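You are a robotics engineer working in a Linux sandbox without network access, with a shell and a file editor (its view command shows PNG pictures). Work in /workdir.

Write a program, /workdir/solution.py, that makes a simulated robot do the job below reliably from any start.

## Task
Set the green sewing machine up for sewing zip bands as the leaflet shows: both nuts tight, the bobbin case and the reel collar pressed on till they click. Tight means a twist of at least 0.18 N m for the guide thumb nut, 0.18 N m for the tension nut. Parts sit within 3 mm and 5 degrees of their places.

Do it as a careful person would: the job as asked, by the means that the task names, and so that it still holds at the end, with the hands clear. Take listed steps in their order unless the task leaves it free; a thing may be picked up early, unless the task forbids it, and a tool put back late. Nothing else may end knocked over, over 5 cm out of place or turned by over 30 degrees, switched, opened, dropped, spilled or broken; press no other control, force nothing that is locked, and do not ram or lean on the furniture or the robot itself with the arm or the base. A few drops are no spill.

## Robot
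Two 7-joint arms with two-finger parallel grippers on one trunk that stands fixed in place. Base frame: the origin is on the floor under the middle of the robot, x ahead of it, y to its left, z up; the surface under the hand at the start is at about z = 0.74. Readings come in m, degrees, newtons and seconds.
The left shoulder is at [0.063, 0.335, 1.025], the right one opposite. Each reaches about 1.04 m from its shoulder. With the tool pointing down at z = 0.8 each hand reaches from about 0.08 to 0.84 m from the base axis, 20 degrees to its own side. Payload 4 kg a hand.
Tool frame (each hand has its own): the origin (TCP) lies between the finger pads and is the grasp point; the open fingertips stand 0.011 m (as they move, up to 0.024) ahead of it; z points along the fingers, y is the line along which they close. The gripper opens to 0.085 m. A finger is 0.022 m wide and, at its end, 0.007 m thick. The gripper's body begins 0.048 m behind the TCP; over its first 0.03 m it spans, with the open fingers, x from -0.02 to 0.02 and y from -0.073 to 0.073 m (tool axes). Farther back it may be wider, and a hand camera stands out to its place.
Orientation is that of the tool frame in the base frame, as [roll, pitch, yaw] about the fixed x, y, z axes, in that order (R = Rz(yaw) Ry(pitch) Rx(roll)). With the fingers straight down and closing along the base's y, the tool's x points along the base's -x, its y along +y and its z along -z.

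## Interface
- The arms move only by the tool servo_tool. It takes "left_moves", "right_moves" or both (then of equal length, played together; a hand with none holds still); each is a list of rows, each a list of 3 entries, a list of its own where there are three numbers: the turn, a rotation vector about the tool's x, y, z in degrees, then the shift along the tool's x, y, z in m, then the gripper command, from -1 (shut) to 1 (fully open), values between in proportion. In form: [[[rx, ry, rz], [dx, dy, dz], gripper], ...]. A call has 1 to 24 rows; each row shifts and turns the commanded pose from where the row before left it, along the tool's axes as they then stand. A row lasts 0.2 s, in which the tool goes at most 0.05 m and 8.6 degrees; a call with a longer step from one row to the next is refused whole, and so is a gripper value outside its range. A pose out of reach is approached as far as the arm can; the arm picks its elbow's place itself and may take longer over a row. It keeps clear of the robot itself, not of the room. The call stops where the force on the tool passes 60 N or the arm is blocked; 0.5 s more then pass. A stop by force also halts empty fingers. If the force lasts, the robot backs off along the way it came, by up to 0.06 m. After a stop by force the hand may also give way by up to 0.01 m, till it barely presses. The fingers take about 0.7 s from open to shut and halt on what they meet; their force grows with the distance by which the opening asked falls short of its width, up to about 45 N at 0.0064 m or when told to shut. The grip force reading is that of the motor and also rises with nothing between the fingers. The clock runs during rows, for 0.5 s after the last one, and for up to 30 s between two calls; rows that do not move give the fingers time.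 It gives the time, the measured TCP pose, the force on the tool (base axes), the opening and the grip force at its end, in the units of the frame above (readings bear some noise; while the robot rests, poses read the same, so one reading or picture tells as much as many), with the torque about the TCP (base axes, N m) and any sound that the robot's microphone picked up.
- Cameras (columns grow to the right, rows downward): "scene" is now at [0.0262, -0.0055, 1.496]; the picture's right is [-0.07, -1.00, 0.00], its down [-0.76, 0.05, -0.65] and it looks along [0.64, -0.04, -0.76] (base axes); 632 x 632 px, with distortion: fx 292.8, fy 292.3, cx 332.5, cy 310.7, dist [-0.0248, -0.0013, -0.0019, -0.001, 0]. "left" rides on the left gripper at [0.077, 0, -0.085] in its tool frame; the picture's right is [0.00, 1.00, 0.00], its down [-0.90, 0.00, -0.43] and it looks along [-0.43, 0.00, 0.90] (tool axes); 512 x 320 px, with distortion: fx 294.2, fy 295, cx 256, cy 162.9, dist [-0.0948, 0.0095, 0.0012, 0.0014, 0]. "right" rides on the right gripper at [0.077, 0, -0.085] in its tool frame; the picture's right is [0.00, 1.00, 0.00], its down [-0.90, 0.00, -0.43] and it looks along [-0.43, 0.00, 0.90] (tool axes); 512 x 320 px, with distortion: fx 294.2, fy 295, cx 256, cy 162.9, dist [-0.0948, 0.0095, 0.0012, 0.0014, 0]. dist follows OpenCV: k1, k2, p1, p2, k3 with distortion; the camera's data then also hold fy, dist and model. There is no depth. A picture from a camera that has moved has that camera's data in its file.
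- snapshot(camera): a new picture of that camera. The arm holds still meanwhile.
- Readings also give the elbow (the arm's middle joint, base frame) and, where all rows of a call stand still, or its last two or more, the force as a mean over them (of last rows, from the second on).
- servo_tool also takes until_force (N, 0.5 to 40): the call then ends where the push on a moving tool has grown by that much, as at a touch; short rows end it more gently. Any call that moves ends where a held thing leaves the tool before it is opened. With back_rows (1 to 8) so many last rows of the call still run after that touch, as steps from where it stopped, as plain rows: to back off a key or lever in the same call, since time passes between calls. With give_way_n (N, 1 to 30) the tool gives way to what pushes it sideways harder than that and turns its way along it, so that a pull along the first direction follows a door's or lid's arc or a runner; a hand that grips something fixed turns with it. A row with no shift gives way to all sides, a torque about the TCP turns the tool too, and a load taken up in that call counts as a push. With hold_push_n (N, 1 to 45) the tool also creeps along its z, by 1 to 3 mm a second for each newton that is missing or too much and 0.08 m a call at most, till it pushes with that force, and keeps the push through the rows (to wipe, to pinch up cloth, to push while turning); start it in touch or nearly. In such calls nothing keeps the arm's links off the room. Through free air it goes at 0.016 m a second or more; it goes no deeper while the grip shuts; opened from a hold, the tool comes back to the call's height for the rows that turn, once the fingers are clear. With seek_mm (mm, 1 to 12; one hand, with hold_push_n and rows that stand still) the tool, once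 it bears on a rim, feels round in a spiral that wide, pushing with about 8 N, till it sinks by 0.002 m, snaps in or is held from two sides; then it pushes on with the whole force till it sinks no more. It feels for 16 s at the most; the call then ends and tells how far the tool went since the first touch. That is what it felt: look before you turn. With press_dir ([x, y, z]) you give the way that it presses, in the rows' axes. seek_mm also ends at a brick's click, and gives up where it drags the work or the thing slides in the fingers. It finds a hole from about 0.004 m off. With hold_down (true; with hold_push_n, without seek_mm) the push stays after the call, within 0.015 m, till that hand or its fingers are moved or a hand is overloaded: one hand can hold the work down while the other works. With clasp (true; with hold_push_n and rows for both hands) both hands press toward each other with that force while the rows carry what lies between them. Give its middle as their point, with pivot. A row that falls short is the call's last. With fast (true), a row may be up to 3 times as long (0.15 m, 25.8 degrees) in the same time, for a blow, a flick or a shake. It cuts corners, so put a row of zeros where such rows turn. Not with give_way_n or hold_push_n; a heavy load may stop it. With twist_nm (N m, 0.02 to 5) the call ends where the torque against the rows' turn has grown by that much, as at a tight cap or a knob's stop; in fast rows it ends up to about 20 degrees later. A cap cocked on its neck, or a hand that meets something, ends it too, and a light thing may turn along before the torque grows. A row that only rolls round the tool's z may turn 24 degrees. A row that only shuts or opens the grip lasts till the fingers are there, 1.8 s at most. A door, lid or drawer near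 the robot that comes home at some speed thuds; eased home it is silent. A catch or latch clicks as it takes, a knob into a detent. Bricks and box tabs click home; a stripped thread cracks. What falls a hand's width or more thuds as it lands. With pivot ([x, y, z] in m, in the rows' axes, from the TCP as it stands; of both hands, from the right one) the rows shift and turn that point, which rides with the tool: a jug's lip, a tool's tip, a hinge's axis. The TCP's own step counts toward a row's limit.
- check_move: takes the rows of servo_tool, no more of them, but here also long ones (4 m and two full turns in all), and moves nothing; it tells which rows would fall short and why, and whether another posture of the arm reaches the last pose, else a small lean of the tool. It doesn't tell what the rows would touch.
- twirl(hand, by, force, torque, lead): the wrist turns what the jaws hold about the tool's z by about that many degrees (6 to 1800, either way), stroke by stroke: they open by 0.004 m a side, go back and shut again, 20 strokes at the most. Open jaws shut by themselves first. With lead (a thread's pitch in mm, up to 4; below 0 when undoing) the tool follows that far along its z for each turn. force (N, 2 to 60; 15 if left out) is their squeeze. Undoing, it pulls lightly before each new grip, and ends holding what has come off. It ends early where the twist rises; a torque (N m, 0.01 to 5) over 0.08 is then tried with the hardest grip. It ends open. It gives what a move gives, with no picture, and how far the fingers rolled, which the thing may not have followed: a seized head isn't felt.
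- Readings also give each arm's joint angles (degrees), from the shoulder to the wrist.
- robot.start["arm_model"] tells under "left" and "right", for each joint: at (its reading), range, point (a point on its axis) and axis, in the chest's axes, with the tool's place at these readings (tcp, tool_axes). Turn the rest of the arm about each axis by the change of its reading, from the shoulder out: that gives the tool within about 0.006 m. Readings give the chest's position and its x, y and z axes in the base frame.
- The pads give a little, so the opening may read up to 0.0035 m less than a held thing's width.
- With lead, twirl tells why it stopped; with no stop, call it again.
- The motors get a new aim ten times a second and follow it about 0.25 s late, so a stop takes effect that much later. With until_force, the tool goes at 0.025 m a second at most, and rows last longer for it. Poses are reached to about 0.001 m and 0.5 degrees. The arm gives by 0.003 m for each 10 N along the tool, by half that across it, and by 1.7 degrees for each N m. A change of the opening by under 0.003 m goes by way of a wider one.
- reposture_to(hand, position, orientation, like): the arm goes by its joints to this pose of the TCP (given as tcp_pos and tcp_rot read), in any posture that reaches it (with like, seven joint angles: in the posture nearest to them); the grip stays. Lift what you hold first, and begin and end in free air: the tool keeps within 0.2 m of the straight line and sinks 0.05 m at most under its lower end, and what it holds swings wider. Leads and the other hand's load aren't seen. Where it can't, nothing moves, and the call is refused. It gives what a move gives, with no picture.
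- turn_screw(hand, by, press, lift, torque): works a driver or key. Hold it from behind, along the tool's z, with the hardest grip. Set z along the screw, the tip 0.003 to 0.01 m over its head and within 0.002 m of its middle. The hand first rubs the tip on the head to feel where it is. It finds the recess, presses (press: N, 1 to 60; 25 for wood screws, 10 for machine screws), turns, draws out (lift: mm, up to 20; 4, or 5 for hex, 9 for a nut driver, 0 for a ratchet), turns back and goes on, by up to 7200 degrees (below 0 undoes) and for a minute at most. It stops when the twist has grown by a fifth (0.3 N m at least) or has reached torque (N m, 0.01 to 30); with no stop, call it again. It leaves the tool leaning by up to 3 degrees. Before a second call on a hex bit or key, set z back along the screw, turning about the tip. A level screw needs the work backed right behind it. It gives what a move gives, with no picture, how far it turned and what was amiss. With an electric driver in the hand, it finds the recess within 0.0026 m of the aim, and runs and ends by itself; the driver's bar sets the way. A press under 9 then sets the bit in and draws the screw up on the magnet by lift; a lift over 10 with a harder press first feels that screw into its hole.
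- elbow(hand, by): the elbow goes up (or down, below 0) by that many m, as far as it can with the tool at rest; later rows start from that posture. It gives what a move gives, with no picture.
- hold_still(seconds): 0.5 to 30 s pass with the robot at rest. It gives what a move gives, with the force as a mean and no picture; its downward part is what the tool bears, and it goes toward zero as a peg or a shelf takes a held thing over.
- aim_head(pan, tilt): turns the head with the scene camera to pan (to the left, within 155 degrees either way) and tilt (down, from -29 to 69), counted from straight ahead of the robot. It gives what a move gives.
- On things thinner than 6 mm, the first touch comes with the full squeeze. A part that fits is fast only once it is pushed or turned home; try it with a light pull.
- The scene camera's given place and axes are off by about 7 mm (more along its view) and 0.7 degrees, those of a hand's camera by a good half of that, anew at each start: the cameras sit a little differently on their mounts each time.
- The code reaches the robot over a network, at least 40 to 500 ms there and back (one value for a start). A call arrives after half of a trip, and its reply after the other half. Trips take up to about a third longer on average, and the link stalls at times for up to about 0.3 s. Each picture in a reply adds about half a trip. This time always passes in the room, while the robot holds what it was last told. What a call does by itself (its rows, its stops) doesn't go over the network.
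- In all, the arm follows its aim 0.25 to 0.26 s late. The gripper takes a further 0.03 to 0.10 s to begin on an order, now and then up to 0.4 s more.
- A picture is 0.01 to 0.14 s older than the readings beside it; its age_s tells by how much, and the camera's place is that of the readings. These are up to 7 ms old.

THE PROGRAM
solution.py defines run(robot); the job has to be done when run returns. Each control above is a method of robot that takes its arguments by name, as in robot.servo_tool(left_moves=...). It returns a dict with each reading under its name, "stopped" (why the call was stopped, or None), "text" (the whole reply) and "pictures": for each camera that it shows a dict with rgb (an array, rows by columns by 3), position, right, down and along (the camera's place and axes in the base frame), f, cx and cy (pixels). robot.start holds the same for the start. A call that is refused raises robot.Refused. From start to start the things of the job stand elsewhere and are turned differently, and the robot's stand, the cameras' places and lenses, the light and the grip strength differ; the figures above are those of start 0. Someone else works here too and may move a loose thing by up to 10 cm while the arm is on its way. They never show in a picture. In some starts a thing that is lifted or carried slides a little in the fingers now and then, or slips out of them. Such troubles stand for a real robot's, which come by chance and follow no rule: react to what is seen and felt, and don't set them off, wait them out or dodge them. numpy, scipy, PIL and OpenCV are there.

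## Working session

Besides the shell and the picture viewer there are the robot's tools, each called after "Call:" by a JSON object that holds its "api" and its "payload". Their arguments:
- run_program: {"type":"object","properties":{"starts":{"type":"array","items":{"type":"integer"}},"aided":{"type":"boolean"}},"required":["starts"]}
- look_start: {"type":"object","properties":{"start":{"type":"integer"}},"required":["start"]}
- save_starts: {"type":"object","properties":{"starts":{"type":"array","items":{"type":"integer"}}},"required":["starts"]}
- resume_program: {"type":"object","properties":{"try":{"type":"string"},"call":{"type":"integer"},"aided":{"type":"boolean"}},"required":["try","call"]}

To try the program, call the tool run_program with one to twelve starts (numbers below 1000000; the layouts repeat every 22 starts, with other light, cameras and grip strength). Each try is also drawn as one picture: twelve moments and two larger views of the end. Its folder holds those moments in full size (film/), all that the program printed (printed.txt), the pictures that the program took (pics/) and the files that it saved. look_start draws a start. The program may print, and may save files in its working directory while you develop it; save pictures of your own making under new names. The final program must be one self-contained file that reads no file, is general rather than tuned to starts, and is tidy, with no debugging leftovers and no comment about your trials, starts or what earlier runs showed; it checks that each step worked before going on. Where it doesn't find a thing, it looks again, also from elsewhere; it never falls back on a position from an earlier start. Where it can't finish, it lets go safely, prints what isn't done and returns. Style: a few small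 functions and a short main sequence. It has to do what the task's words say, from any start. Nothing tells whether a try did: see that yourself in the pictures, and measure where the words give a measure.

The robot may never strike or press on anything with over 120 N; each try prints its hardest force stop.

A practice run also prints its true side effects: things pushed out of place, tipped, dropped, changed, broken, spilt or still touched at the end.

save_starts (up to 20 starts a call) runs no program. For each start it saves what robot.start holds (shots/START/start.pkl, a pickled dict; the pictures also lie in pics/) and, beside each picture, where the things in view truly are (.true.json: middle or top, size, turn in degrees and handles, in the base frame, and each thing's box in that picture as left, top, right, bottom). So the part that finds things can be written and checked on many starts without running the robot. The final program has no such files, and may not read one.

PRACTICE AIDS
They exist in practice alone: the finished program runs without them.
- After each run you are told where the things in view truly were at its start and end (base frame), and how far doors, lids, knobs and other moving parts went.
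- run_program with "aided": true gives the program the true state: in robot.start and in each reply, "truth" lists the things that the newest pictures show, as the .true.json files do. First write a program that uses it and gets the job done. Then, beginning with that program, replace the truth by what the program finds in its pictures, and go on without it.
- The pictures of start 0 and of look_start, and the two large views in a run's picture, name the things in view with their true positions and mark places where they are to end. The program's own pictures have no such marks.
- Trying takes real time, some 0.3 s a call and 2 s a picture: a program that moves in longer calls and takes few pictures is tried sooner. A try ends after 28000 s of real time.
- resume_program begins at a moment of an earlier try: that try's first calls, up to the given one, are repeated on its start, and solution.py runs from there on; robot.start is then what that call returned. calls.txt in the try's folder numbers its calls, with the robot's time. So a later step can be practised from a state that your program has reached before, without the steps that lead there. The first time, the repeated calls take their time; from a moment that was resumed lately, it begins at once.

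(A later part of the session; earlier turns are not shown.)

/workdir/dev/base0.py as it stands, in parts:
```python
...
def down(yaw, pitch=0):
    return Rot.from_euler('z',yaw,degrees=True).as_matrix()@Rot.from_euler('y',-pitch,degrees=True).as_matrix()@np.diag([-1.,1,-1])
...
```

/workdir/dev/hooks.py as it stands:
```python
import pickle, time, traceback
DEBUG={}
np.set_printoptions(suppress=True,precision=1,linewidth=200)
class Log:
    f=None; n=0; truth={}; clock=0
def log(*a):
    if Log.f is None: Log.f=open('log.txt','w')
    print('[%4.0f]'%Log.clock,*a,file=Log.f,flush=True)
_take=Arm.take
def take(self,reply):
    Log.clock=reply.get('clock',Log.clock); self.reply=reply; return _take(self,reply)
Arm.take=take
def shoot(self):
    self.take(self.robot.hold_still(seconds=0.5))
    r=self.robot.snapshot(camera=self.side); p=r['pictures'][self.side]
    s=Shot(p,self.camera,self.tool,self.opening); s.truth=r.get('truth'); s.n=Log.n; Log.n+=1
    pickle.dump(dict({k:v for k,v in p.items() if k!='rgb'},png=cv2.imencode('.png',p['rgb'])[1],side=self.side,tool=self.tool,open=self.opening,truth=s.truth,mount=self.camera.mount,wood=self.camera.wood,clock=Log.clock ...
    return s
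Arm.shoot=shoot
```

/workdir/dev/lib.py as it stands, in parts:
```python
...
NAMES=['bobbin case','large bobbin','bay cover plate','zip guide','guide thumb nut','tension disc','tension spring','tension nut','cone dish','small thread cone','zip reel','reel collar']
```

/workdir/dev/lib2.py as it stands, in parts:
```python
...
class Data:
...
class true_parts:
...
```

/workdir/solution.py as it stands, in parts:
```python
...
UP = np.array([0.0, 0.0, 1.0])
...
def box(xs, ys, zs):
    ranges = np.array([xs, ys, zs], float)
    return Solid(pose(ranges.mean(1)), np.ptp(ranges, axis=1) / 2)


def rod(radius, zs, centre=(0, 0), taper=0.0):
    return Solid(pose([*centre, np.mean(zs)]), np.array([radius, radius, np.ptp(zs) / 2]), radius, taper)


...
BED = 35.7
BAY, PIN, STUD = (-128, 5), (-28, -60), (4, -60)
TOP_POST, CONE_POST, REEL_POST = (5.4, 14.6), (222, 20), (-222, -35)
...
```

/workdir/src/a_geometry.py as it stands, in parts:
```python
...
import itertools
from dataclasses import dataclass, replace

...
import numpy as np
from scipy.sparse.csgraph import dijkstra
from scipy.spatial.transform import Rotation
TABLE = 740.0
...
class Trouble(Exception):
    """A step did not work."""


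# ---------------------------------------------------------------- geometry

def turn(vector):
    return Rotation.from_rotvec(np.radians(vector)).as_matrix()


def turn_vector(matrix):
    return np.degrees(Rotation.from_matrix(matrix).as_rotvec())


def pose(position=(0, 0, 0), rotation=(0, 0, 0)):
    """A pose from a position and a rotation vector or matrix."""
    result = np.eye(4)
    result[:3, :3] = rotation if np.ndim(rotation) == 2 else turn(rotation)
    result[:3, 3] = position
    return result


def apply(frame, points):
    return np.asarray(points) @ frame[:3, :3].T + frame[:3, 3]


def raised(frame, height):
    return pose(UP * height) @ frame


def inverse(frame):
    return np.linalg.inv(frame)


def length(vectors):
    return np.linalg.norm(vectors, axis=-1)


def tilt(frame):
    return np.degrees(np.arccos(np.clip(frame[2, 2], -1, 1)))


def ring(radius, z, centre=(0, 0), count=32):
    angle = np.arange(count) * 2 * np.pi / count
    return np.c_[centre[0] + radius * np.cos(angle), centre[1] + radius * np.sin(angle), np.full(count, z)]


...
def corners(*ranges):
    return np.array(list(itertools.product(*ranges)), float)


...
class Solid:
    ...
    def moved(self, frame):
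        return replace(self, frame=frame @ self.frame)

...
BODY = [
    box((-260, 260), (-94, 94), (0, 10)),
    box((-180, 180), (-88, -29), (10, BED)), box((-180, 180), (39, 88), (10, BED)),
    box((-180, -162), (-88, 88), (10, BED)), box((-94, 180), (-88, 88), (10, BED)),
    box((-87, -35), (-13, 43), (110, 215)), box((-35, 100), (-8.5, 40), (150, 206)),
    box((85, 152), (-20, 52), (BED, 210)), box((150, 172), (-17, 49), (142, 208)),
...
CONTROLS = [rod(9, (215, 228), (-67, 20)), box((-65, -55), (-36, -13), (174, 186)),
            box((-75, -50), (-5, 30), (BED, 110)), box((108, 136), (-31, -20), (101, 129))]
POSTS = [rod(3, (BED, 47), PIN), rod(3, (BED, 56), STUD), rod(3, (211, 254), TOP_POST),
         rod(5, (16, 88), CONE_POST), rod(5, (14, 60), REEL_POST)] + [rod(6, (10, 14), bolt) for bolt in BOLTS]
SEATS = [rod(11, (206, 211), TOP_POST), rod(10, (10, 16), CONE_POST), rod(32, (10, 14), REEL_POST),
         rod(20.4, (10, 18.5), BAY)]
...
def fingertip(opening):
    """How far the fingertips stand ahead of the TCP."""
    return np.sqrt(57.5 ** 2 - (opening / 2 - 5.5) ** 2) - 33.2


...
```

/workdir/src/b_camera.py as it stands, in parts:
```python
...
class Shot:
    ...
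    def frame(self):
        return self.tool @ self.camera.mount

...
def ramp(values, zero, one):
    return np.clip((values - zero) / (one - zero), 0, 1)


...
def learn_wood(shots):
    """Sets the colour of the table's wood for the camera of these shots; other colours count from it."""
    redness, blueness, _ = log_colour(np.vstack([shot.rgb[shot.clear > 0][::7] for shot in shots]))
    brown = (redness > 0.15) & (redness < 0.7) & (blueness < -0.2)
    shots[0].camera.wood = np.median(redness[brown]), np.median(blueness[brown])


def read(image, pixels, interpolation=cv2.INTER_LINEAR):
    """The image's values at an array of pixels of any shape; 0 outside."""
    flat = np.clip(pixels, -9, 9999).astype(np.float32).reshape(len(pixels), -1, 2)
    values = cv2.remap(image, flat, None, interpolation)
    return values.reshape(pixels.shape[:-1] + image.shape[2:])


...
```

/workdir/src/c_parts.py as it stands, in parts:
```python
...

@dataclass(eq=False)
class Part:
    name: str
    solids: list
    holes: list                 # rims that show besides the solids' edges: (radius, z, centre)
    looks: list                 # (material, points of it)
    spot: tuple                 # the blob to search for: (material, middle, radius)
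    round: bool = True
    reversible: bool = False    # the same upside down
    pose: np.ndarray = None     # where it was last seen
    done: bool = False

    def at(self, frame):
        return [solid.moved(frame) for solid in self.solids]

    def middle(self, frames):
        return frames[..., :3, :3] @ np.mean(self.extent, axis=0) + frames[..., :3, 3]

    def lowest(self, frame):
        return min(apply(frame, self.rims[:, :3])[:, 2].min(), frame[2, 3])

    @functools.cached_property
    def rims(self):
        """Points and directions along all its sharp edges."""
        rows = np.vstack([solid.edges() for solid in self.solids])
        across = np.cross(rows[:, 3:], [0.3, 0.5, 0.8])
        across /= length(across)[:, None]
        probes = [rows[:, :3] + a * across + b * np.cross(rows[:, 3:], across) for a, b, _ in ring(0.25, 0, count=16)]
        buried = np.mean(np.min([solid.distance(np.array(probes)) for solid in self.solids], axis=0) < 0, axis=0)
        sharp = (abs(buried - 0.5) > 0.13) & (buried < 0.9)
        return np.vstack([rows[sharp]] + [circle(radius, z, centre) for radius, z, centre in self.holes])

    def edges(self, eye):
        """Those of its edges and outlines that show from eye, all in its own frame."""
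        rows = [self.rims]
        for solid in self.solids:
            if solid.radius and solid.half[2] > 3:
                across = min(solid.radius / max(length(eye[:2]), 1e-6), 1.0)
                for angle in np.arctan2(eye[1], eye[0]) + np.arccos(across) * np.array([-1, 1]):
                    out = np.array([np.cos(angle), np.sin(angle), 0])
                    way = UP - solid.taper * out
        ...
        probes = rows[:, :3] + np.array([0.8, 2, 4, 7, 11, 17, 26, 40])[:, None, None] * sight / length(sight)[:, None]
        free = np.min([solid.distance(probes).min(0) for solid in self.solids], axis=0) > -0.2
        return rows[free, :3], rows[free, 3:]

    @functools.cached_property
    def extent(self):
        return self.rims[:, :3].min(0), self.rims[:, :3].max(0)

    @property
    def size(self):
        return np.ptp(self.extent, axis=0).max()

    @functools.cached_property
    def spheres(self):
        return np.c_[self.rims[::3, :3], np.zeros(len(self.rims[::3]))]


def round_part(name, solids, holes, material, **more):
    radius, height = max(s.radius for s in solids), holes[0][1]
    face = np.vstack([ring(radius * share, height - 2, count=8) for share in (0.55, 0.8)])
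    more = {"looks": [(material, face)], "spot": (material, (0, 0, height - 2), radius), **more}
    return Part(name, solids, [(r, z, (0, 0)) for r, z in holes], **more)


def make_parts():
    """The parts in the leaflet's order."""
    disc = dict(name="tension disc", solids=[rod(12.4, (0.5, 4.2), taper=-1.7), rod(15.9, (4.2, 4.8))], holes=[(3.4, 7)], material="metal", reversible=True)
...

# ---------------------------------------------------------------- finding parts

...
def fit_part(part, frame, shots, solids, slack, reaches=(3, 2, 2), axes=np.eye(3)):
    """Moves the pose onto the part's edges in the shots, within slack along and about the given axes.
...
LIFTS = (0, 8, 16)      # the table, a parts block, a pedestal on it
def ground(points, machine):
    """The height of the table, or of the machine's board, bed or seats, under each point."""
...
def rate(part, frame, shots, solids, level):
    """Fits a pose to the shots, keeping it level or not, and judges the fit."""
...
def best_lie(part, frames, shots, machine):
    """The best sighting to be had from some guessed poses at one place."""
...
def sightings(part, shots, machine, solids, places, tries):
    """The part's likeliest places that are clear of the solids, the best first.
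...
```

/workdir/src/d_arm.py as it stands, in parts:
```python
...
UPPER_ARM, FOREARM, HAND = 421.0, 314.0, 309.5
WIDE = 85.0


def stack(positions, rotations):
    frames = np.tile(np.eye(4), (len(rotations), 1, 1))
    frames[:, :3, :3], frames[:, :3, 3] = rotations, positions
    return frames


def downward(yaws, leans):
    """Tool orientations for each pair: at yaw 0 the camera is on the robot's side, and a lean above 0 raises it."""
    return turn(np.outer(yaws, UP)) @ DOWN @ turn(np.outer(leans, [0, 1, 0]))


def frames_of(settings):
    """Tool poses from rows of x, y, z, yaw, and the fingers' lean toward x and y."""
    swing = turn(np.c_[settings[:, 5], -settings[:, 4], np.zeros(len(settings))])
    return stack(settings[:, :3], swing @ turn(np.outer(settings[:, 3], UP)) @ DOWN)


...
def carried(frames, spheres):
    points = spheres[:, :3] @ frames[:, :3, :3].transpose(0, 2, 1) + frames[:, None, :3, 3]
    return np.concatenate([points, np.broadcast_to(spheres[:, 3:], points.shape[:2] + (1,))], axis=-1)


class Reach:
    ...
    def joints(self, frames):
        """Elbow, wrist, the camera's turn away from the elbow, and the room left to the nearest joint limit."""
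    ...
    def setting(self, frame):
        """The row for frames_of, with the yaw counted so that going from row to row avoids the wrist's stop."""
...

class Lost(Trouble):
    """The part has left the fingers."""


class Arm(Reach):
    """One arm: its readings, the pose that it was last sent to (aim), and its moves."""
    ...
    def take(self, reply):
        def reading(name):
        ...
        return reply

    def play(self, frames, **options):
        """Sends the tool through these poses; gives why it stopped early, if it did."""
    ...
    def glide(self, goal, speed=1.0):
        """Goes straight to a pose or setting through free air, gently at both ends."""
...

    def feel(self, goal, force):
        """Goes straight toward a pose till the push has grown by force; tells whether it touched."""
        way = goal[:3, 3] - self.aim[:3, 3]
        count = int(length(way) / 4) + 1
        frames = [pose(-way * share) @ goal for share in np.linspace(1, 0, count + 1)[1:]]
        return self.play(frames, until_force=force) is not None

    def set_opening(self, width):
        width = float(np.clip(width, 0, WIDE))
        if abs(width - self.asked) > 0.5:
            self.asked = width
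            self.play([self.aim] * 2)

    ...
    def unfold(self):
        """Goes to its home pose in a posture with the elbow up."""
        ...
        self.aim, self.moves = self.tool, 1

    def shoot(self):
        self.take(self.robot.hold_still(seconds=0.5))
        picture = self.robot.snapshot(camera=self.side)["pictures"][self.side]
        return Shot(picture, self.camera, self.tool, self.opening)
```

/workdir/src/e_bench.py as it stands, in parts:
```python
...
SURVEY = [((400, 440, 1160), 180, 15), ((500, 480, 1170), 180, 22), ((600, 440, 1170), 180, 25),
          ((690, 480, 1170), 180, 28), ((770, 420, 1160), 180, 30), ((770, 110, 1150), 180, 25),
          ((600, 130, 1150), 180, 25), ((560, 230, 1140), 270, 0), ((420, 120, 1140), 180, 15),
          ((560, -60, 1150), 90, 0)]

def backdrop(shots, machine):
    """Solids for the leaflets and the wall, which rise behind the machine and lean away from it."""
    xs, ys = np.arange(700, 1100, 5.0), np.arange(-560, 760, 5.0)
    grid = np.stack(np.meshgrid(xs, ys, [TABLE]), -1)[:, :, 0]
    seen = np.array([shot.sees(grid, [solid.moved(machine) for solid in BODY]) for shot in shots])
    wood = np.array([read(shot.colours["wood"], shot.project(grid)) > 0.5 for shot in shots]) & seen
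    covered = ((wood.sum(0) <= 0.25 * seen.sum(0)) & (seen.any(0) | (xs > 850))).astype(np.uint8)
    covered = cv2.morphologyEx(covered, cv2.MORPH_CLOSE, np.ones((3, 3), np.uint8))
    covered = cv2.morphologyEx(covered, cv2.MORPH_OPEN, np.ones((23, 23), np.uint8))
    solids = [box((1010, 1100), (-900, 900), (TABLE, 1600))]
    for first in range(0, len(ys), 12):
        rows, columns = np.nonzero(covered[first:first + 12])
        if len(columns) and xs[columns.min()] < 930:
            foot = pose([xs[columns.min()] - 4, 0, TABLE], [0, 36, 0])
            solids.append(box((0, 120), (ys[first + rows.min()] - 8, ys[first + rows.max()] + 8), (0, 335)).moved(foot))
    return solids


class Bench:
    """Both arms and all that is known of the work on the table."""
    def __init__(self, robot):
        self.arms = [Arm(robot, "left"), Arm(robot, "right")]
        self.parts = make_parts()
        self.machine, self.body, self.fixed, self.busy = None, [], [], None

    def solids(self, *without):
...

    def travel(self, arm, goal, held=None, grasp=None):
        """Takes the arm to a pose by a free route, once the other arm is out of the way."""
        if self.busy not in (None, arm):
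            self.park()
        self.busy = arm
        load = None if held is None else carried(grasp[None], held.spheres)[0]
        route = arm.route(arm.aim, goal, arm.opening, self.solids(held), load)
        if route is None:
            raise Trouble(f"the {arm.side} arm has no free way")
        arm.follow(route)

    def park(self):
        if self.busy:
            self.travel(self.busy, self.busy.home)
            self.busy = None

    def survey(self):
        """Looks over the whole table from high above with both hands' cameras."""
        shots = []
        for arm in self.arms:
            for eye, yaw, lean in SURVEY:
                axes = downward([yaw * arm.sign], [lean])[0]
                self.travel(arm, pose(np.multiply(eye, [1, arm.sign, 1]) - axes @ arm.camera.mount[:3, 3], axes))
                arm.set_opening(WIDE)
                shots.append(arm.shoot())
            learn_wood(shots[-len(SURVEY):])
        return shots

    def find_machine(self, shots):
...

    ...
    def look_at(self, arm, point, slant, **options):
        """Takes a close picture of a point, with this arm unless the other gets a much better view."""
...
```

View /workdir/v/a.png

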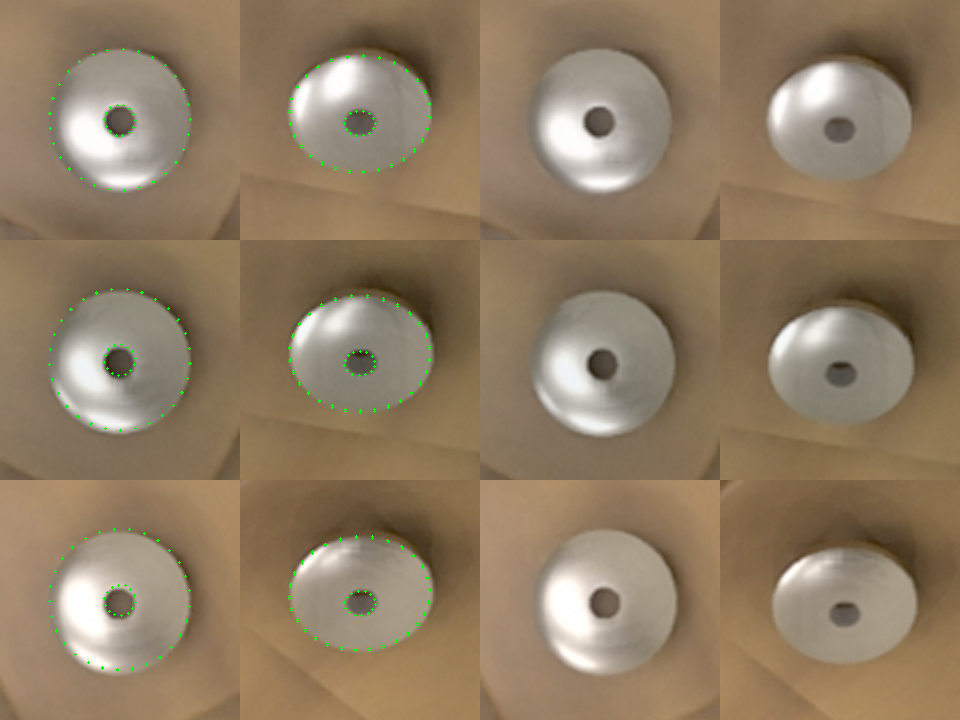

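```bash
cd /workdir
python - <<'E'
s=open('src/c_parts.py').read()
a=s.index('@dataclass(eq=False)'); b=s.index('    def at(self, frame):')
s=s[:a]+'''@dataclass
class Hold:
    """A way to grip a part."""
    width: float
    low: float                  # how high over its underside the pads end
    middle: float = 0.0         # the place on its x axis
    yaw: float = 0.0            # the tool's, in its frame
    true: bool = True           # whether the pads line it up well enough to fit it

    def grasp(self, lean):
        """The tool's pose in the part's frame. Steep leans are for parts that lie on their side."""
        inset = min(6, 0.35 * abs(lean))
        if abs(lean) > 40:
            inset = min(inset, (self.width / 2 - 1.5) / np.cos(np.radians(lean)) - 11)
        axes = downward([self.yaw], [lean])[0]
        height = self.low + (11 - inset) * abs(np.sin(np.radians(lean)))
        return pose([self.middle, 0, height] - axes @ [-np.sign(lean) * inset, 0, fingertip(self.width)], axes)


@dataclass
class Seat:
    """Where a part belongs, in the machine's frame."""
    centre: tuple
    height: float
    rise: float                 # how far above it the part first meets the machine
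    clicks: bool = False
    thread: float = 0.0         # how much higher a nut rests before it is screwed down


@dataclass(eq=False)
class Part:
    name: str
    seat: Seat
    holds: list
    solids: list
    holes: list                 # rims that show besides the solids' edges: (radius, z, centre)
    looks: list                 # (material, points of it)
    spot: tuple                 # the blob to search for: (material, middle, radius)
    round: bool = True
    reversible: bool = False    # the same upside down
    pose: np.ndarray = None     # where it was last seen
    done: bool = False

'''+s[b:]
s=s.replace('''        return self.rims[:, :3].min(0), self.rims[:, :3].max(0)
''','''        return np.minimum(self.rims[:, :3].min(0), 0), self.rims[:, :3].max(0)
''')
s=s.replace('''    @functools.cached_property
    def spheres(self):''','''    @property
    def radius(self):
        return self.extent[1][1]

    @property
    def flip(self):
        return pose(UP * self.extent[1][2], [180, 0, 0])

    def twins(self, frame):
        """All the poses that stand for the same state as this one."""
        if not self.round:
            return frame[None]
        level = np.degrees(np.arctan2(frame[2, 1], frame[2, 0]))
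        frames = frame @ stack(0, turn(np.outer(level + np.arange(0, 360, 10), UP)))
        return np.vstack([frames, frames @ self.flip]) if self.reversible else frames

    @functools.cached_property
    def spheres(self):''')
a=s.index('def round_part('); b=s.index('# ---------------------------------------------------------------- finding parts')
s=s[:a]+'''def round_part(name, seat, hold, material, solids, holes, **more):
    radius, height = max(s.radius for s in solids), holes[0][1]
    face = np.vstack([ring(radius * share, height - 2, count=8) for share in (0.55, 0.8)])
    more = {"looks": [(material, face)], "spot": (material, (0, 0, height - 2), radius), **more}
    return Part(name, seat, [hold], solids, [(r, z, (0, 0)) for r, z in holes], **more)


def make_parts():
    """The parts in the leaflet's order."""
    def disc(height):
        return round_part("tension disc", Seat(TOP_POST, height, 254 - height), Hold(32, 0.7), "metal",
                          [rod(12.4, (0.5, 3.8), taper=-1.7), rod(15.9, (3.8, 4.4))], [(3.4, 6.8)], reversible=True)

    return [
        round_part("bobbin case", Seat(BAY, 18.5, 20, clicks=True), Hold(33.5, 4), "black",
                   [rod(17, (1.2, 8.6), bore=13.8), rod(13.8, (1.2, 3.2)), rod(2.6, (3.2, 11.3))],
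                   [(13.8, 9.3), (1, 12.9)]),
        round_part("large bobbin", Seat(BAY, 21, 17, clicks=True), Hold(25.6, 6.8), "metal",
                   [rod(12.9, (0.5, 11))], [(3, 11.2)], reversible=True),
        Part("bay cover plate", Seat(BAY, 33, 8),
             [Hold(35.4, 4.8, -12, yaw) for yaw in (0, 180)] + [Hold(13.4, 4.8, -12, yaw) for yaw in (90, 270)],
             [box((-32.8, 32.8), (-32.8, 32.8), (1, 2.8)), box((-18.7, -5.3), (-17.6, 17.6), (2.8, 14.3))], [],
             [("grey", corners((-28, 8, 28), (-28, 0, 28), [3])), ("black", corners((-15, -9), (-13, 0, 13), [14]))],
             ("grey", (0, 0, 3), 36), round=False),
        Part("zip guide", Seat((-34, -60), BED, 21),
             [Hold(37.2, 6.5, -33, yaw) for yaw in (90, 270)] + [Hold(43.6, 1.5, -15.5, yaw, False) for yaw in (0, 180)],
             [box((-51.6, -48.8), (-21.8, 21.8), (0, 13.7)), box((-17, -14.4), (-21.8, 21.8), (0, 13.7)),
              box((-48.8, -17), (-21.8, 21.8), (0, 2.5)), box((-14.4, 52.2), (-11, 11), (0, 5))],
             [(3.7, 5, (6.1, 0)), (3.7, 5, (38.1, 0))],
             [("brass", corners((-47, -33, -19), (-17, 0, 17), [5])), ("brass", corners((-4, 14, 30, 47), (-7, 7), [4]))],
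             ("brass", (-33, 0, 5), 23), round=False),
        round_part("guide thumb nut", Seat(STUD, 40.7, 16, thread=6.3), Hold(25.6, 2.5), "black",
                   [rod(8, (0, 4.8)), rod(12.8, (4.8, 14.6))], [(3.5, 16), (11.7, 16), (3.5, 0)]),
        disc(211), disc(218),
        round_part("tension spring", Seat(TOP_POST, 225, 29), Hold(13.2, 3), "wire",
                   [rod(6.6, (0.3, 17.2))], [(4.4, 17)], reversible=True, spot=("wire", (0, 0, 11), 7),
                   looks=[("wire", np.vstack([ring(3, z, count=5) for z in (8, 15)]))]),
        round_part("tension nut", Seat(TOP_POST, 243, 11, thread=6), Hold(27.6, 3), "red",
                   [rod(8, (0, 5)), rod(13.8, (5, 14.6))], [(3.3, 16), (12.7, 16), (3.3, 0)]),
        round_part("cone dish", Seat(CONE_POST, 16, 72), Hold(57, 2), "black",
                   [rod(28.7, (0.3, 10.8), bore=26.8), rod(26.8, (0.3, 4))], [(26.8, 11.7), (5.6, 4)]),
        round_part("small thread cone", Seat(CONE_POST, 20, 68), Hold(39.5, 65), "cream",
                   [rod(22.1, (4, 88), taper=0.093), rod(9.2, (88, 102)), rod(24.3, (0, 4))], [(6, 102)],
                   spot=("blue", (0, 0, 98), 10),
                   looks=[("cream", np.vstack([ring(14, z, count=6) for z in (50, 84)])), ("blue", ring(7.5, 101, count=6))]),
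        round_part("zip reel", Seat(REEL_POST, 14, 46), Hold(55.7, 12), "cream",
                   [rod(28, (0, 30))], [(5.7, 30)], reversible=True),
        round_part("reel collar", Seat(REEL_POST, 45, 15, clicks=True), Hold(27.4, 3), "blue",
                   [rod(13.9, (0.6, 12.7))], [(5.4, 13.3)], reversible=True),
    ]


'''+s[b:]
open('src/c_parts.py','w').write(s)

s=open('src/d_arm.py').read()
a=s.index('    def feel(self'); b=s.index('    def set_opening')
s=s[:a]+'''    def lower(self, depth, force):
        """Goes straight down by depth, or till the push has grown by force; tells whether it touched."""
        top = self.aim
        stopped = self.play([raised(top, -z) for z in np.linspace(0, depth, int(depth / 4) + 2)[1:]], until_force=force)
        if stopped and "as was asked" in stopped:
            self.aim = raised(top, self.tool[2, 3] - top[2, 3])
        elif stopped:
            raise Trouble(f"the {self.side} arm was stopped: {stopped}")
        return stopped is not None

    def seek(self):
        """Feels round for the hole or post under the held part and pushes it on, then takes the load off."""
        if not self.play([self.aim] * 3, seek_mm=4, hold_push_n=8, press_dir=(-self.aim[2, :3]).tolist()):
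            self.aim = pose(-self.force / STIFFNESS) @ self.tool
            self.play([self.tool] * 3)
        self.moves = 0

'''+s[b:]
s=s.replace('WIDE = 85.0\n','WIDE = 85.0\nSTIFFNESS = np.array([6.0, 6.0, 2.6])       # N per mm\n')
open('src/d_arm.py','w').write(s)
s=open('src/b_camera.py').read()
open('src/b_camera.py','w').write(s)
E
grep -n "tip\b\|bobbin" runs/012_start0/printed.txt | head -30; grep -h "cone\|dish" runs/02[12]_start0/printed.txt | cut -c1-200 | head
```

```text
1:   truth large bobbin [0.466, 0.312, 0.761] yaw -93.0 tilt 0 [0.756, 0.767]
2:   truth large bobbin [0.466, 0.312, 0.761] yaw -93.0 tilt 0 [0.756, 0.767]
5:   truth large bobbin [0.465, 0.312, 0.792] yaw -93.0 tilt 1 [0.786, 0.797]
7:   truth large bobbin [0.592, 0.048, 0.782] yaw -3.0 tilt 1 [0.776, 0.787]
9:   truth large bobbin [0.591, 0.048, 0.767] yaw -3.0 tilt 1 [0.762, 0.773]
10:   truth large bobbin [0.591, 0.048, 0.767] yaw -5.0 tilt 0 [0.761, 0.772]
11:   truth large bobbin [0.591, 0.048, 0.767] yaw -5.0 tilt 0 [0.761, 0.772]
   truth cone dish [0.647, -0.468, 0.761] yaw -104.0 tilt 0 [0.756, 0.767]
   truth cone dish [0.647, -0.468, 0.761] yaw -104.0 tilt 0 [0.756, 0.767]
   truth cone dish [0.647, -0.468, 0.79] yaw -105.0 tilt 0 [0.784, 0.795]
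   truth cone dish [0.607, -0.302, 0.837] yaw -105.0 tilt 0 [0.831, 0.842]
   truth cone dish [0.606, -0.302, 0.821] yaw -105.0 tilt 0 [0.816, 0.827]
   truth cone dish [0.607, -0.301, 0.761] yaw -127.0 tilt 0 [0.756, 0.767]
   truth small thread cone [0.791, -0.473, 0.791] yaw 84.0 tilt 0 [0.74, 0.842]
   truth small thread cone [0.791, -0.473, 0.791] yaw 84.0 tilt 0 [0.74, 0.842]
   truth small thread cone [0.792, -0.472, 0.791] yaw 90.0 tilt 0 [0.74, 0.842]
   truth small thread cone [0.792, -0.472, 0.791] yaw 90.0 tilt 0 [0.74, 0.842]
```

```bash
cd /workdir && sed -i 's/Hold(25.6, 6.8)/Hold(25.6, 6.6)/' src/c_parts.py && python - <<'E'
s=open('src/a_geometry.py').read()
s=s.replace('from scipy.sparse.csgraph','from scipy.optimize import linear_sum_assignment\nfrom scipy.sparse.csgraph')
s=s.replace('from dataclasses import dataclass, replace','from dataclasses import dataclass, field, replace')
open('src/a_geometry.py','w').write(s)
s=open('src/c_parts.py').read()
s=s.replace('''    done: bool = False

''','''    leads: list = field(default_factory=list)       # other poses worth a look
    failed: list = field(default_factory=list)      # tool poses from which it could not be gripped
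    done: bool = False

''')
open('src/c_parts.py','w').write(s)
s=open('src/e_bench.py').read()
s=s.replace('''        self.machine, self.body, self.fixed, self.busy = None, [], [], None
''','''        self.machine, self.body, self.fixed = None, [], []
        self.busy = None        # the arm that is away from its home pose
        self.held = None        # the move whose part is in its fingers
''')
a=s.index('    def travel('); b=s.index('    def park(')
s=s[:a]+'''    def seat_of(self, part):
        return self.machine @ pose([*part.seat.centre, part.seat.height])

    def travel(self, arm, goal):
        """Takes the arm and what it holds to a pose by a free route, once the other arm is out of the way."""
        if self.busy not in (None, arm):
            self.park()
        self.busy = arm
        part = self.held and self.held.part
        load = part and carried(inverse(self.held.grasp)[None], part.spheres)[0]
        route = arm.route(arm.aim, goal, arm.opening, self.solids(part) + [CLUTTER], load)
        if route is None:
            raise Trouble(f"the {arm.side} arm has no free way")
        arm.follow(route)

'''+s[b:]
s=s.replace('''

def backdrop(''','''
CLUTTER = box((200, 1100), (-900, 900), (TABLE, TABLE + 22))     # blocks and trays may lie anywhere


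def backdrop(''')
s=s.replace('''            learn_wood(shots[-len(SURVEY):])
''','''            learn_wood(shots[-len(SURVEY):])
''')
open('src/e_bench.py','w').write(s)
E
cat > src/f_stock.py <<'E'


# ---------------------------------------------------------------- knowing where the parts are

SURE = 0.36


def allot(bench, parts, shots, places):
    """Searches the survey for these parts and shares the places found among them, since some look alike."""
    found = [(one, row) for row, part in enumerate(parts) for one in sightings(
        part, shots, bench.machine, bench.solids(), places * (2 if part.size < 20 else 1), 3 if part.round else 8)]
    spots, table = [], {}
    for one, row in sorted(found, key=lambda pair: -pair[0].sure):
        part = parts[row]
        middle = part.middle(one.pose)[:2]
        same = [length(middle - spot) < 0.7 * (part.radius + radius) for spot, radius in spots]
        if not any(same):
            spots.append((middle, part.radius))
        table.setdefault((row, (same + [True]).index(True)), one)
    worth = np.zeros((len(parts), len(spots)))
    for index, one in table.items():
        worth[index] = max(one.sure - 0.3, 0)
    for row, part in enumerate(parts):
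        part.leads = [one.pose for index, one in table.items() if index[0] == row and one.sure > 0.12][:6]
    for row, column in zip(*linear_sum_assignment(worth, maximize=True)):
        if worth[row, column] > 0.12:
            parts[row].pose = table[row, column].pose


def take_stock(bench, shots):
    """Looks for every part whose place is not known: in the survey, then closely wherever it might be."""
    for places in (4, 12):
        allot(bench, [part for part in bench.parts if part.pose is None], shots, places)
    for part in sorted(bench.parts, key=lambda part: -part.size):
        if part.pose is None:
            nooks = [bench.machine @ pose([*BAY, 18.5]), bench.seat_of(part)]
            any(inspect(bench, part, lead) for lead in part.leads[:2] + nooks + part.leads[2:])


def inspect(bench, part, guess):
    """Takes two close views of where the part may be and follows what they show.
    Sets its pose and gives the views, if it is there or nearby."""
    for _ in range(3):
        point, others = part.middle(guess), bench.solids(part)
        if any(solid.distance(point) < 0 for solid in others[len(bench.fixed):]) and not on_seat(bench, part, guess):
            break
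        arm, distance = bench.arms[int(point[1] < bench.machine[1, 3])], 240 if part.radius > 20 else 180
        shots = [bench.look_at(arm, point, 0, distance=distance)]
        shots.append(bench.look_at(bench.busy, point, 33, distance=distance, avoid=shots))
        if on_seat(bench, part, guess):
            found = [rate(part, guess, shots, bench.body, True)]
        else:
            found = [best_lie(part, [guess], shots, bench.machine)]
        found += sightings(part, shots, bench.machine, others, 3, 20 if part.round else 14)
        best = max(found, key=lambda one: one.evidence if one.sure > SURE else one.sure - 9)
        near = length(part.middle(best.pose) - point) < 25
        if near and best.sure > SURE - 0.05 * (part.size < 20):
            part.pose = settled(bench, part, best.pose)
            return shots
        if near or best.sure < 0.2:
            break
        guess = best.pose
    part.pose = None
    return None


def on_seat(bench, part, frame):
    offset = frame[:3, 3] - bench.seat_of(part)[:3, 3]
    return length(offset[:2]) < 4 and -4 < offset[2] < part.seat.rise and tilt(frame) < 10


def settled(bench, part, frame):
    """Makes a pose that is nearly level, and nearly at a height where things rest, exactly so."""
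    if part.reversible and frame[2, 2] < 0:
        frame = frame @ part.flip
    if tilt(frame) < 3:
        floor = ground(frame[None, :3, 3], bench.machine)[0]
        level = min(np.maximum(floor, TABLE + np.array(LIFTS)), key=lambda z: abs(z - frame[2, 3]))
        if abs(level - frame[2, 3]) < 1.8:
            return pose([*frame[:2, 3], level], [0, 0, heading(frame)])
    return frame


def locate(bench, part):
    """Gives close views of the part; where it is not where it was, the whole table is searched again."""
    for _ in range(3):
        for guess in [part.pose] if part.pose is not None else part.leads[:2]:
            shots = inspect(bench, part, guess)
            if shots:
                return shots
        take_stock(bench, bench.survey())
    raise Missing(f"the {part.name} is nowhere to be seen")
E
cat > src/g_handling.py <<'E'


# ---------------------------------------------------------------- planning how to move a part

LEANS = (0, -6, 6, -12, 12, -18, 18, -25, 25, -32, 32)
STEEP = (-45, 45, -55, 55)
LIFT = 45.0


@dataclass
class Stand:
    """A pose of a part at which a hand can grip it or let it go."""
    pose: np.ndarray
    opening: float
    cost: float
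    stroke: float = 0.0     # how far the hand can turn a nut from there


@dataclass
class Move:
    arm: Arm
    part: Part
    width: float
    grasp: np.ndarray       # the tool's pose in the part's frame
    source: Stand
    target: Stand


def best_stand(arm, part, poses, grasp, width, solids, rise, spares, turning=False):
    """The pose of the part at which the hand has the most room to come straight down on it, or None."""
    tools = poses @ grasp
    cost = np.degrees(np.arcsin(np.minimum(abs(tools[:, 2, 1]), 1))) / 3
    for tool in part.failed:
        cost += 15 * ((abs(tools[:, :3, 1] @ tool[:3, 1]) > 0.8) & (length(tools[:, :3, 3] - tool[:3, 3]) < 25))
    able = (abs(tools[:, 2, 1]) < 0.3) & (tools[:, 2, 2] < -0.5) & (arm.joints(tools)[3] > 3)
    able[able] = arm.room(tools[able], width, solids)[0] > 3.3
    heights = np.r_[0, np.linspace(8, rise, int(rise / 12) + 2)]
    swept = (pose() + heights[:, None, None] * (pose(UP) - pose()))[:, None] @ tools[able]
    stands = []
    for spare in spares if able.any() else ():
        gaps, ease = (a.reshape(len(heights), -1) for a in arm.room(swept.reshape(-1, 4, 4), width + spare, solids))
        costs = np.full(len(poses), np.inf)
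        costs[able] = np.where((gaps.min(0) > 3.3) & (ease.min(0) > 3), 0, np.inf)
        costs[able] += 12 * ramp(gaps[1:].min(0), 14, 3) ** 2 + 8 * ramp(ease.min(0), 22, 0) ** 2
        costs += cost + (spares[0] - spare) / 2
        strokes = np.zeros(len(poses))
        if turning:
            behind = np.array([np.roll(costs, step) for step in range(1, len(poses))])
            strokes = 10.0 * np.cumprod(behind < 9, axis=0).sum(0)
            costs += np.where(strokes >= 30, 900 / (strokes + 1), np.inf)
        best = costs.argmin()
        stands.append(Stand(poses[best], width + spare, costs[best], strokes[best]))
    return min((stand for stand in stands if stand.cost < np.inf), key=lambda stand: stand.cost, default=None)


def plan(bench, part, grasps, targets, rise, turning=False):
    """The easiest move of the part to one of the target poses with one of the grasps, or None."""
    sources, solids, moves = part.twins(part.pose), bench.solids(part), []
    for arm, (width, grasp) in itertools.product(bench.arms, grasps):
        source = best_stand(arm, part, sources, grasp, width, solids, LIFT, (16, 9))
        target = source and best_stand(arm, part, targets, grasp, width, solids, rise, (10, 5), turning)
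        if target:
            lean = np.degrees(np.arccos(min(abs(grasp[2, 2]), 1)))
            cost = source.cost + target.cost + lean / 6 + 2 * (arm is not bench.busy) + 3 * (width < part.radius)
            moves.append((cost, Move(arm, part, width, grasp, source, target)))
    return min(moves, key=lambda pair: pair[0], default=(0, None))[1]


def plan_fitting(bench, part):
    """A move that takes the part straight to its seat, if it stands level and there is one."""
    if tilt(part.pose) > 3:
        return None
    grasps = [(hold.width, hold.grasp(lean)) for hold in part.holds if hold.true for lean in LEANS]
    seat = part.seat
    return plan(bench, part, grasps, part.twins(bench.seat_of(part))[:36], seat.rise + 14, seat.thread > 0)


def free_spots(bench, part):
    """Places on the bare table in front of the machine, the freest first."""
    spots = corners(range(340, 461, 20), range(-160, 161, 20), [TABLE])
    room = np.min([solid.distance(spots + UP * 6) for solid in bench.solids(part)], axis=0)
    room = np.minimum(room, part.size / 2 + 60) - 0.08 * length(spots - [410, 0, TABLE])
    return spots[np.argsort(-room)]


def plan_aside(bench, part):
    """A move that sets the part down in a free place: upright, or on its side if it is upside down."""
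    slant = tilt(part.pose)
    grasps = [(hold.width, hold.grasp(lean)) for hold in part.holds for lean in (LEANS if slant < 55 else STEEP)]
    rests = [pose()]
    if slant > 125:
        grasps = [(hold.width, part.flip @ replace(hold, low=2).grasp(lean)) for hold in part.holds for lean in STEEP]
        rests = [pose(UP * part.radius, [0, side, 0]) for side in (90, -90)]
    for spot in free_spots(bench, part)[:30:10]:
        targets = np.array([pose(spot, [0, 0, yaw]) @ rest for yaw in range(0, 360, 15) for rest in rests])
        move = plan(bench, part, grasps, targets, LIFT)
        if move:
            return move
    raise Trouble("neither hand can get a grip on it")


# ---------------------------------------------------------------- handling a part

def in_hand(move):
    """The part's pose as the hand holds it."""
    return move.arm.tool @ inverse(move.grasp)


def check_grip(move):
    if not -4.5 < move.arm.opening - move.width < 2.5:
        raise Lost("the fingers have no proper hold of it")


def grip(bench, move):
    """Comes over the part, makes sure that it is still there, comes down and shuts the fingers on it."""
    arm, part, frame = move.arm, move.part, move.source.pose
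    part.failed.append(frame @ move.grasp)
    arm.set_opening(move.source.opening)
    bench.travel(arm, raised(frame, LIFT) @ move.grasp)
    seen, support, _ = fit_part(part, frame, [arm.shoot()], bench.body, [2, 2, 1e-3, 1e-3, 1e-3, 2], (4, 3, 2))
    log('hover', part.name, 'support %.2f' % support, seen[:3, 3] - frame[:3, 3])
    if support < 0.3 or length(seen[:3, 3] - frame[:3, 3]) > 3:
        raise Trouble("it is no longer where it was seen")
    frame = pose((seen[:3, 3] - frame[:3, 3]) / 2) @ frame
    arm.glide(raised(frame, LIFT) @ move.grasp)
    if arm.lower(LIFT, 3):
        arm.glide(raised(arm.aim, LIFT), 0.3)
        raise Trouble("something is in the way of the fingers")
    part.failed.pop()
    arm.set_opening(move.width - 8)
    off = inverse(frame @ move.grasp) @ arm.tool
    move.grasp = move.grasp @ pose(off[:3, 3] * [1, 0, 1], turn_vector(off[:3, :3]) * [0, 1, 0])
    bench.held = move
    check_grip(move)


def carry(bench, move, height):
    """Lifts the part and brings it to that height over its target."""
    arm = move.arm
    arm.glide(raised(arm.aim, LIFT), 0.3)
    check_grip(move)
    bench.travel(arm, raised(move.target.pose, height) @ move.grasp)
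    check_grip(move)


def let_go(bench, move, rise):
    """Opens the fingers and draws them straight up."""
    arm = move.arm
    move.part.pose, bench.held = in_hand(move), None
    arm.set_opening(move.target.opening)
    arm.glide(raised(arm.aim, rise), 0.3)


def set_down(bench, move):
    carry(bench, move, LIFT)
    if not move.arm.lower(LIFT + 12, 2.5):
        raise Trouble("it does not come down on the table")
    let_go(bench, move, LIFT)


def look_in_hand(move):
    """Sees how the part sits between the fingers now, in case it has slid."""
    arm, part = move.arm, move.part
    shot = arm.shoot()
    frame, support, _ = fit_part(part, in_hand(move), [shot], [], [2, 0.3, 1, 0.3, 3, 0.3], (6, 4, 3, 2, 2), arm.tool[:3, :3])
    slid = (frame[:3, 3] - in_hand(move)[:3, 3]) @ arm.tool[:3, :3]
    log('in hand', part.name, 'support %.2f' % support, slid, 'tilt %.1f' % tilt(frame), 'true', true_offset(shot, part, in_hand(move), arm.tool))


def shortfall(move):
    """How far the held part still is above its seat or, a nut, above the thread."""
    return in_hand(move)[2, 3] - move.target.pose[2, 3] - move.part.seat.thread


def push_home(move):
    """Lowers the part onto its seat, feeling round where it meets a rim, and presses it on if it clicks."""
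    arm, seat = move.arm, move.part.seat
    arm.sounds.clear()
    for _ in range(4):
        touched = arm.lower(shortfall(move) + 7, 3)
        log('lowered', touched, 'short %.1f' % shortfall(move), arm.force, set(arm.sounds))
        if not touched:
            raise Trouble("it meets nothing on its seat")
        if shortfall(move) < 4 and seat.clicks:
            arm.lower(8, 12)
            log('pressed', 'short %.1f' % shortfall(move), arm.force, set(arm.sounds))
        if "snap" in "".join(arm.sounds) if seat.clicks else shortfall(move) < 1.3:
            return check_grip(move)
        arm.seek()
        log('sought', 'short %.1f' % shortfall(move), in_hand(move)[:2, 3] - move.target.pose[:2, 3], arm.reply['stopped'], set(arm.sounds))
    raise Trouble("it does not go onto its seat")


TIGHT = 0.3     # N m


def tighten(move):
    """Screws the held nut down stroke by stroke till it bears the twist."""
    arm, axis, stroke = move.arm, move.target.pose[:3, 3], move.target.stroke
    start, turned = arm.aim, 0.0

    def swung(angle, total):
        return pose(axis - UP * min(total / 360, move.part.seat.thread), [0, 0, -angle]) @ pose(-axis) @ start

    def swing(first, last, **options):
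        angles = np.linspace(first, last, int(abs(last - first) / 8) + 2)[1:]
        return arm.play([swung(angle, turned + angle * (last > first)) for angle in angles], **options)

    def twist():
        return (arm.torque + np.cross(arm.tool[:3, 3] - axis, arm.force) / 1000)[2]

    while turned < 360 * (move.part.seat.thread + 4):
        arm.set_opening(move.width - 4)
        check_grip(move)
        angle = stroke
        if swing(0, stroke, twist_nm=0.1):
            angle = (heading(start @ inverse(arm.tool)) + 20) % 360 - 20
            arm.set_opening(move.width - 8)
            for _ in range(12):
                if angle > stroke:
                    break
                swing(angle, angle + 3)
                angle += 3
                log('   twist %.2f at %.0f' % (twist(), turned + angle))
                if twist() > TIGHT and arm.rest() and twist() > TIGHT - 0.04:
                    if turned + angle < 360 * (move.part.seat.thread - 2.5):
                        raise Trouble("it binds before it is screwed down")
                    return
        turned += angle
        arm.set_opening(move.target.opening)
        swing(angle, 0)
    raise Trouble("it does not get tight")


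def fit(bench, move):
    """Carries the part to its seat, makes it fast there, and looks whether it has stayed."""
    arm, part, height = move.arm, move.part, move.part.seat.rise + 14
    carry(bench, move, height)
    look_in_hand(move)
    arm.glide(raised(move.target.pose, height) @ move.grasp)
    push_home(move)
    if part.seat.thread:
        tighten(move)
    let_go(bench, move, max(height, LIFT))
    part.pose = bench.seat_of(part)
    shot = arm.shoot()
    seen, support, _ = fit_part(part, part.pose, [shot], bench.body, [1, 1, 2, 2, 2, 2])
    log('seated', part.name, 'support %.2f' % support, seen[:3, 3] - part.pose[:3, 3], 'tilt %.1f' % tilt(seen), 'true', true_offset(shot, part, part.pose, pose()))
    part.done = True
E
cat > src/h_main.py <<'E'


# ---------------------------------------------------------------- the job

def recover(bench):
    """After a step that failed: sets down what the hand still holds, or notes where to look for it."""
    move = bench.held
    if not move:
        return
    arm, part = move.arm, move.part
    try:
        check_grip(move)
        spot = free_spots(bench, part)[0]
        rests = np.array([pose(spot, [0, 0, yaw]) @ pose(UP * 0, move.target.pose[:3, :3]) for yaw in range(0, 360, 15)])
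        rests[:, 2, 3] -= part.lowest(pose(rotation=move.target.pose[:3, :3]))
        move.target = best_stand(arm, part, rests, move.grasp, move.width, bench.solids(part), LIFT, (10, 5)) or move.target
        arm.glide(raised(arm.aim, max(part.seat.rise + 14 - LIFT, 0) * on_seat(bench, part, in_hand(move))), 0.3)
        set_down(bench, move)
    except Lost:
        below = in_hand(move)
        let_go(bench, move, LIFT)
        part.pose = None
        part.leads = [pose([*below[:2, 3], ground(below[None, :3, 3], bench.machine)[0]])]
        if length((below - bench.seat_of(part))[:2, 3]) < 8:
            part.leads.insert(0, raised(bench.seat_of(part), part.seat.thread))


def in_the_way(bench, part):
    """The loose parts that lie on or by this part's seat."""
    seated = part.at(bench.seat_of(part))
    loose = [other for other in bench.parts if other is not part and not other.done and other.pose is not None]
    return [other for other in loose
            if min(solid.distance(apply(other.pose, other.rims[:, :3])).min() for solid in seated) < 8]


def install(bench, part):
    """Brings one part onto its seat. Parts in the way, and parts that lie badly, are set down elsewhere first."""
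    troubles = []
    for _ in range(14):
        try:
            current = (in_the_way(bench, part) + [part])[0]
            locate(bench, current)
            move = plan_fitting(bench, part) if current is part else None
            step = fit if move else set_down
            move = move or plan_aside(bench, current)
            log_move(step, move)
            grip(bench, move)
            step(bench, move)
            if part.done:
                return
        except Missing:
            raise
        except Trouble as trouble:
            log('TROUBLE', part.name, trouble)
            troubles.append(trouble)
            recover(bench)
    raise Trouble(f"the {part.name} could not be fitted: {troubles[-1] if troubles else 'it cannot be held as needed'}")


def run(robot):
    bench = Bench(robot)
    try:
        for arm in bench.arms:
            arm.unfold()
        shots = bench.survey()
        bench.find_machine(shots)
        take_stock(bench, shots)
        log_stock(bench, shots)
        for part in bench.parts:
            install(bench, part)
    except (Trouble, robot.Refused) as trouble:
        print(f"Stopped: {trouble}. Not done:", ", ".join(part.name for part in bench.parts if not part.done))
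    bench.park()
E
python - <<'E'
s=open('/workdir/src/a_geometry.py').read()
s=s.replace('''def ring(''','''def heading(frame):
    return np.degrees(np.arctan2(frame[1, 0], frame[0, 0]))


def ring(''',1)
s=s.replace('''    """A step did not work."""
''','''    """A step did not work."""


class Lost(Trouble):
    """The part is not in the fingers."""


class Missing(Trouble):
    """The part cannot be found."""
''')
open('/workdir/src/a_geometry.py','w').write(s)
s=open('/workdir/src/d_arm.py').read()
s=s.replace('''class Lost(Trouble):
    """The part has left the fingers."""


''','')
s=s.replace('''    def shoot(self):
        self.take(self.robot.hold_still(seconds=0.5))
''','''    def rest(self):
        return self.take(self.robot.hold_still(seconds=0.5))

    def shoot(self):
        self.rest()
''')
open('/workdir/src/d_arm.py','w').write(s)
E
cat >> dev/hooks.py <<'E'
def things(shot):
    T=getattr(shot,'truth',None) or []
    return T.get('things',[]) if isinstance(T,dict) else T
def true_offset(shot,part,frame,axes):
    T=[t for t in things(shot) if t['name']==part.name]
    if not T: return None
    t=min(T,key=lambda t:length(np.multiply(t['centre'],1e3)-part.middle(frame)))
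    return (np.multiply(t['centre'],1e3)-part.middle(frame))@axes[:3,:3],t['tilt'],None if part.round else round((t['yaw']-heading(frame)+180)%360-180,1)
def log_move(step,m):
    f=lambda s:(m.arm.setting(s.pose@m.grasp).round().astype(int).tolist(),round(s.opening-m.width),round(s.cost,1),s.stroke)
    log('MOVE',step.__name__,m.part.name,m.arm.side,'w',m.width,'lean %.0f'%np.degrees(np.arcsin(m.grasp[2,0])),'tilt %.0f'%tilt(m.part.pose),*f(m.source),'->',*f(m.target))
def log_stock(b,shots):
    class S: truth=[t for s in shots for t in things(s)]
    log('machine',b.machine[:3,3],'misfit %.2f'%DEBUG['misfit'])
    for p in b.parts:
        e=p.pose is not None and true_offset(S,p,p.pose,pose())
        if p.pose is None or (e and length(e[0])>5): log('STOCK',p.name,None if p.pose is None else (p.pose[:3,3],tilt(p.pose),e))
_inspect=inspect
def inspect(bench,part,guess):
    r=_inspect(bench,part,guess)
    log('inspect',part.name,guess[:3,3].round(),'->',r and (part.pose[:3,3],round(tilt(part.pose)),'sure %.2f'%rate(part,part.pose,r,bench.body,True).sure,'shots',r[0].n,'true',true_offset(r[0],part,part.pose,pose())))
    return r
_run=run
def run(robot):
    try: _run(robot)
    except Exception: log(traceback.format_exc()); raise
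    log('END')
E
cat > dev/t_plan.py <<'E'
from lib2 import *
from multiprocessing import Pool
def log(*a): pass
class Fake:
    def __init__(s,n): s.start=pickle.load(open(f'/workdir/shots/{n}/start.pkl','rb'))
def bench(n):
    b=Bench(Fake(n)); D=Data(n); m=D.m
    for a in b.arms: a.aim=a.tool=a.home
    b.arms[0].camera,b.arms[1].camera=D.cams['left'],D.cams['right']
    b.machine=m; b.body=[s.moved(m) for s in BODY]; b.fixed=b.body+[s.moved(m) for s in CONTROLS+POSTS+SEATS]+backdrop(D.survey,m)
    b.parts=true_parts(n).parts
    for p in b.parts:
        if p.t['tilt']<3: p.pose=settled(b,p,p.pose)
        else: p.pose=raised(p.pose,max(0,TABLE-p.lowest(p.pose)))
    return b
def follow(a,route): a.aim=a.tool=frames_of(route[-1:])[0]
Arm.follow=follow
def job(n):
    b=bench(n); out=[]
    for part in b.parts:
        for _ in range(4):
            t=time.time(); cur=(in_the_way(b,part)+[part])[0]; m=plan_fitting(b,part) if cur is part else None; direct=m is not None
            try:
                m=m or plan_aside(b,cur); t=time.time()-t; a=m.arm; a.opening=m.source.opening
                b.travel(a,raised(m.source.pose,LIFT)@m.grasp); b.held=m; a.opening=m.width
                b.travel(a,raised(m.target.pose,part.seat.rise+14 if direct else LIFT)@m.grasp); b.held=None
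            except Trouble as e: out.append((n,cur.name,'TROUBLE',str(e))); b.held=None; cur.pose=b.seat_of(cur); break
            out.append((n,cur.name,'fit' if direct else 'ASIDE',a.side[0],m.width,round(np.degrees(np.arcsin(m.grasp[2,0]))),round(tilt(cur.pose)),round(m.source.cost),round(m.source.opening-m.width),round(m.target.cost),round(m.target.opening-m.width),round(a.setting(m.target.pose@m.grasp)[3]),int(m.target.stroke),round(t,1)))
            cur.pose=m.target.pose
            if direct: part.done=True; break
    return out
if __name__=='__main__':
    R=sum(Pool(2).map(job,[int(a) for a in sys.argv[1:]] or range(22)),[])
    for k in NAMES:
        print(k); F=[r for r in R if r[1]==k and r[2]=='fit']
        if F:
            print('   ',' '.join('%d%s%+d/%d,%d%s'%(r[0],r[3],r[5],r[7],r[9],'s%d'%r[12] if r[12] else '') for r in F),'t',max(r[-1] for r in F), 'small spare',sum(r[8]<16 for r in F),sum(r[10]<10 for r in F))
        for r in R:
            if r[1]==k and r[2]!='fit': print('     ',r)
E
export OMP_NUM_THREADS=1; time python dev/t_plan.py
```

```text
Still running in the background as job /tmp/bash_jobs.1000/a28f192a8d98 (pid 5176).
```

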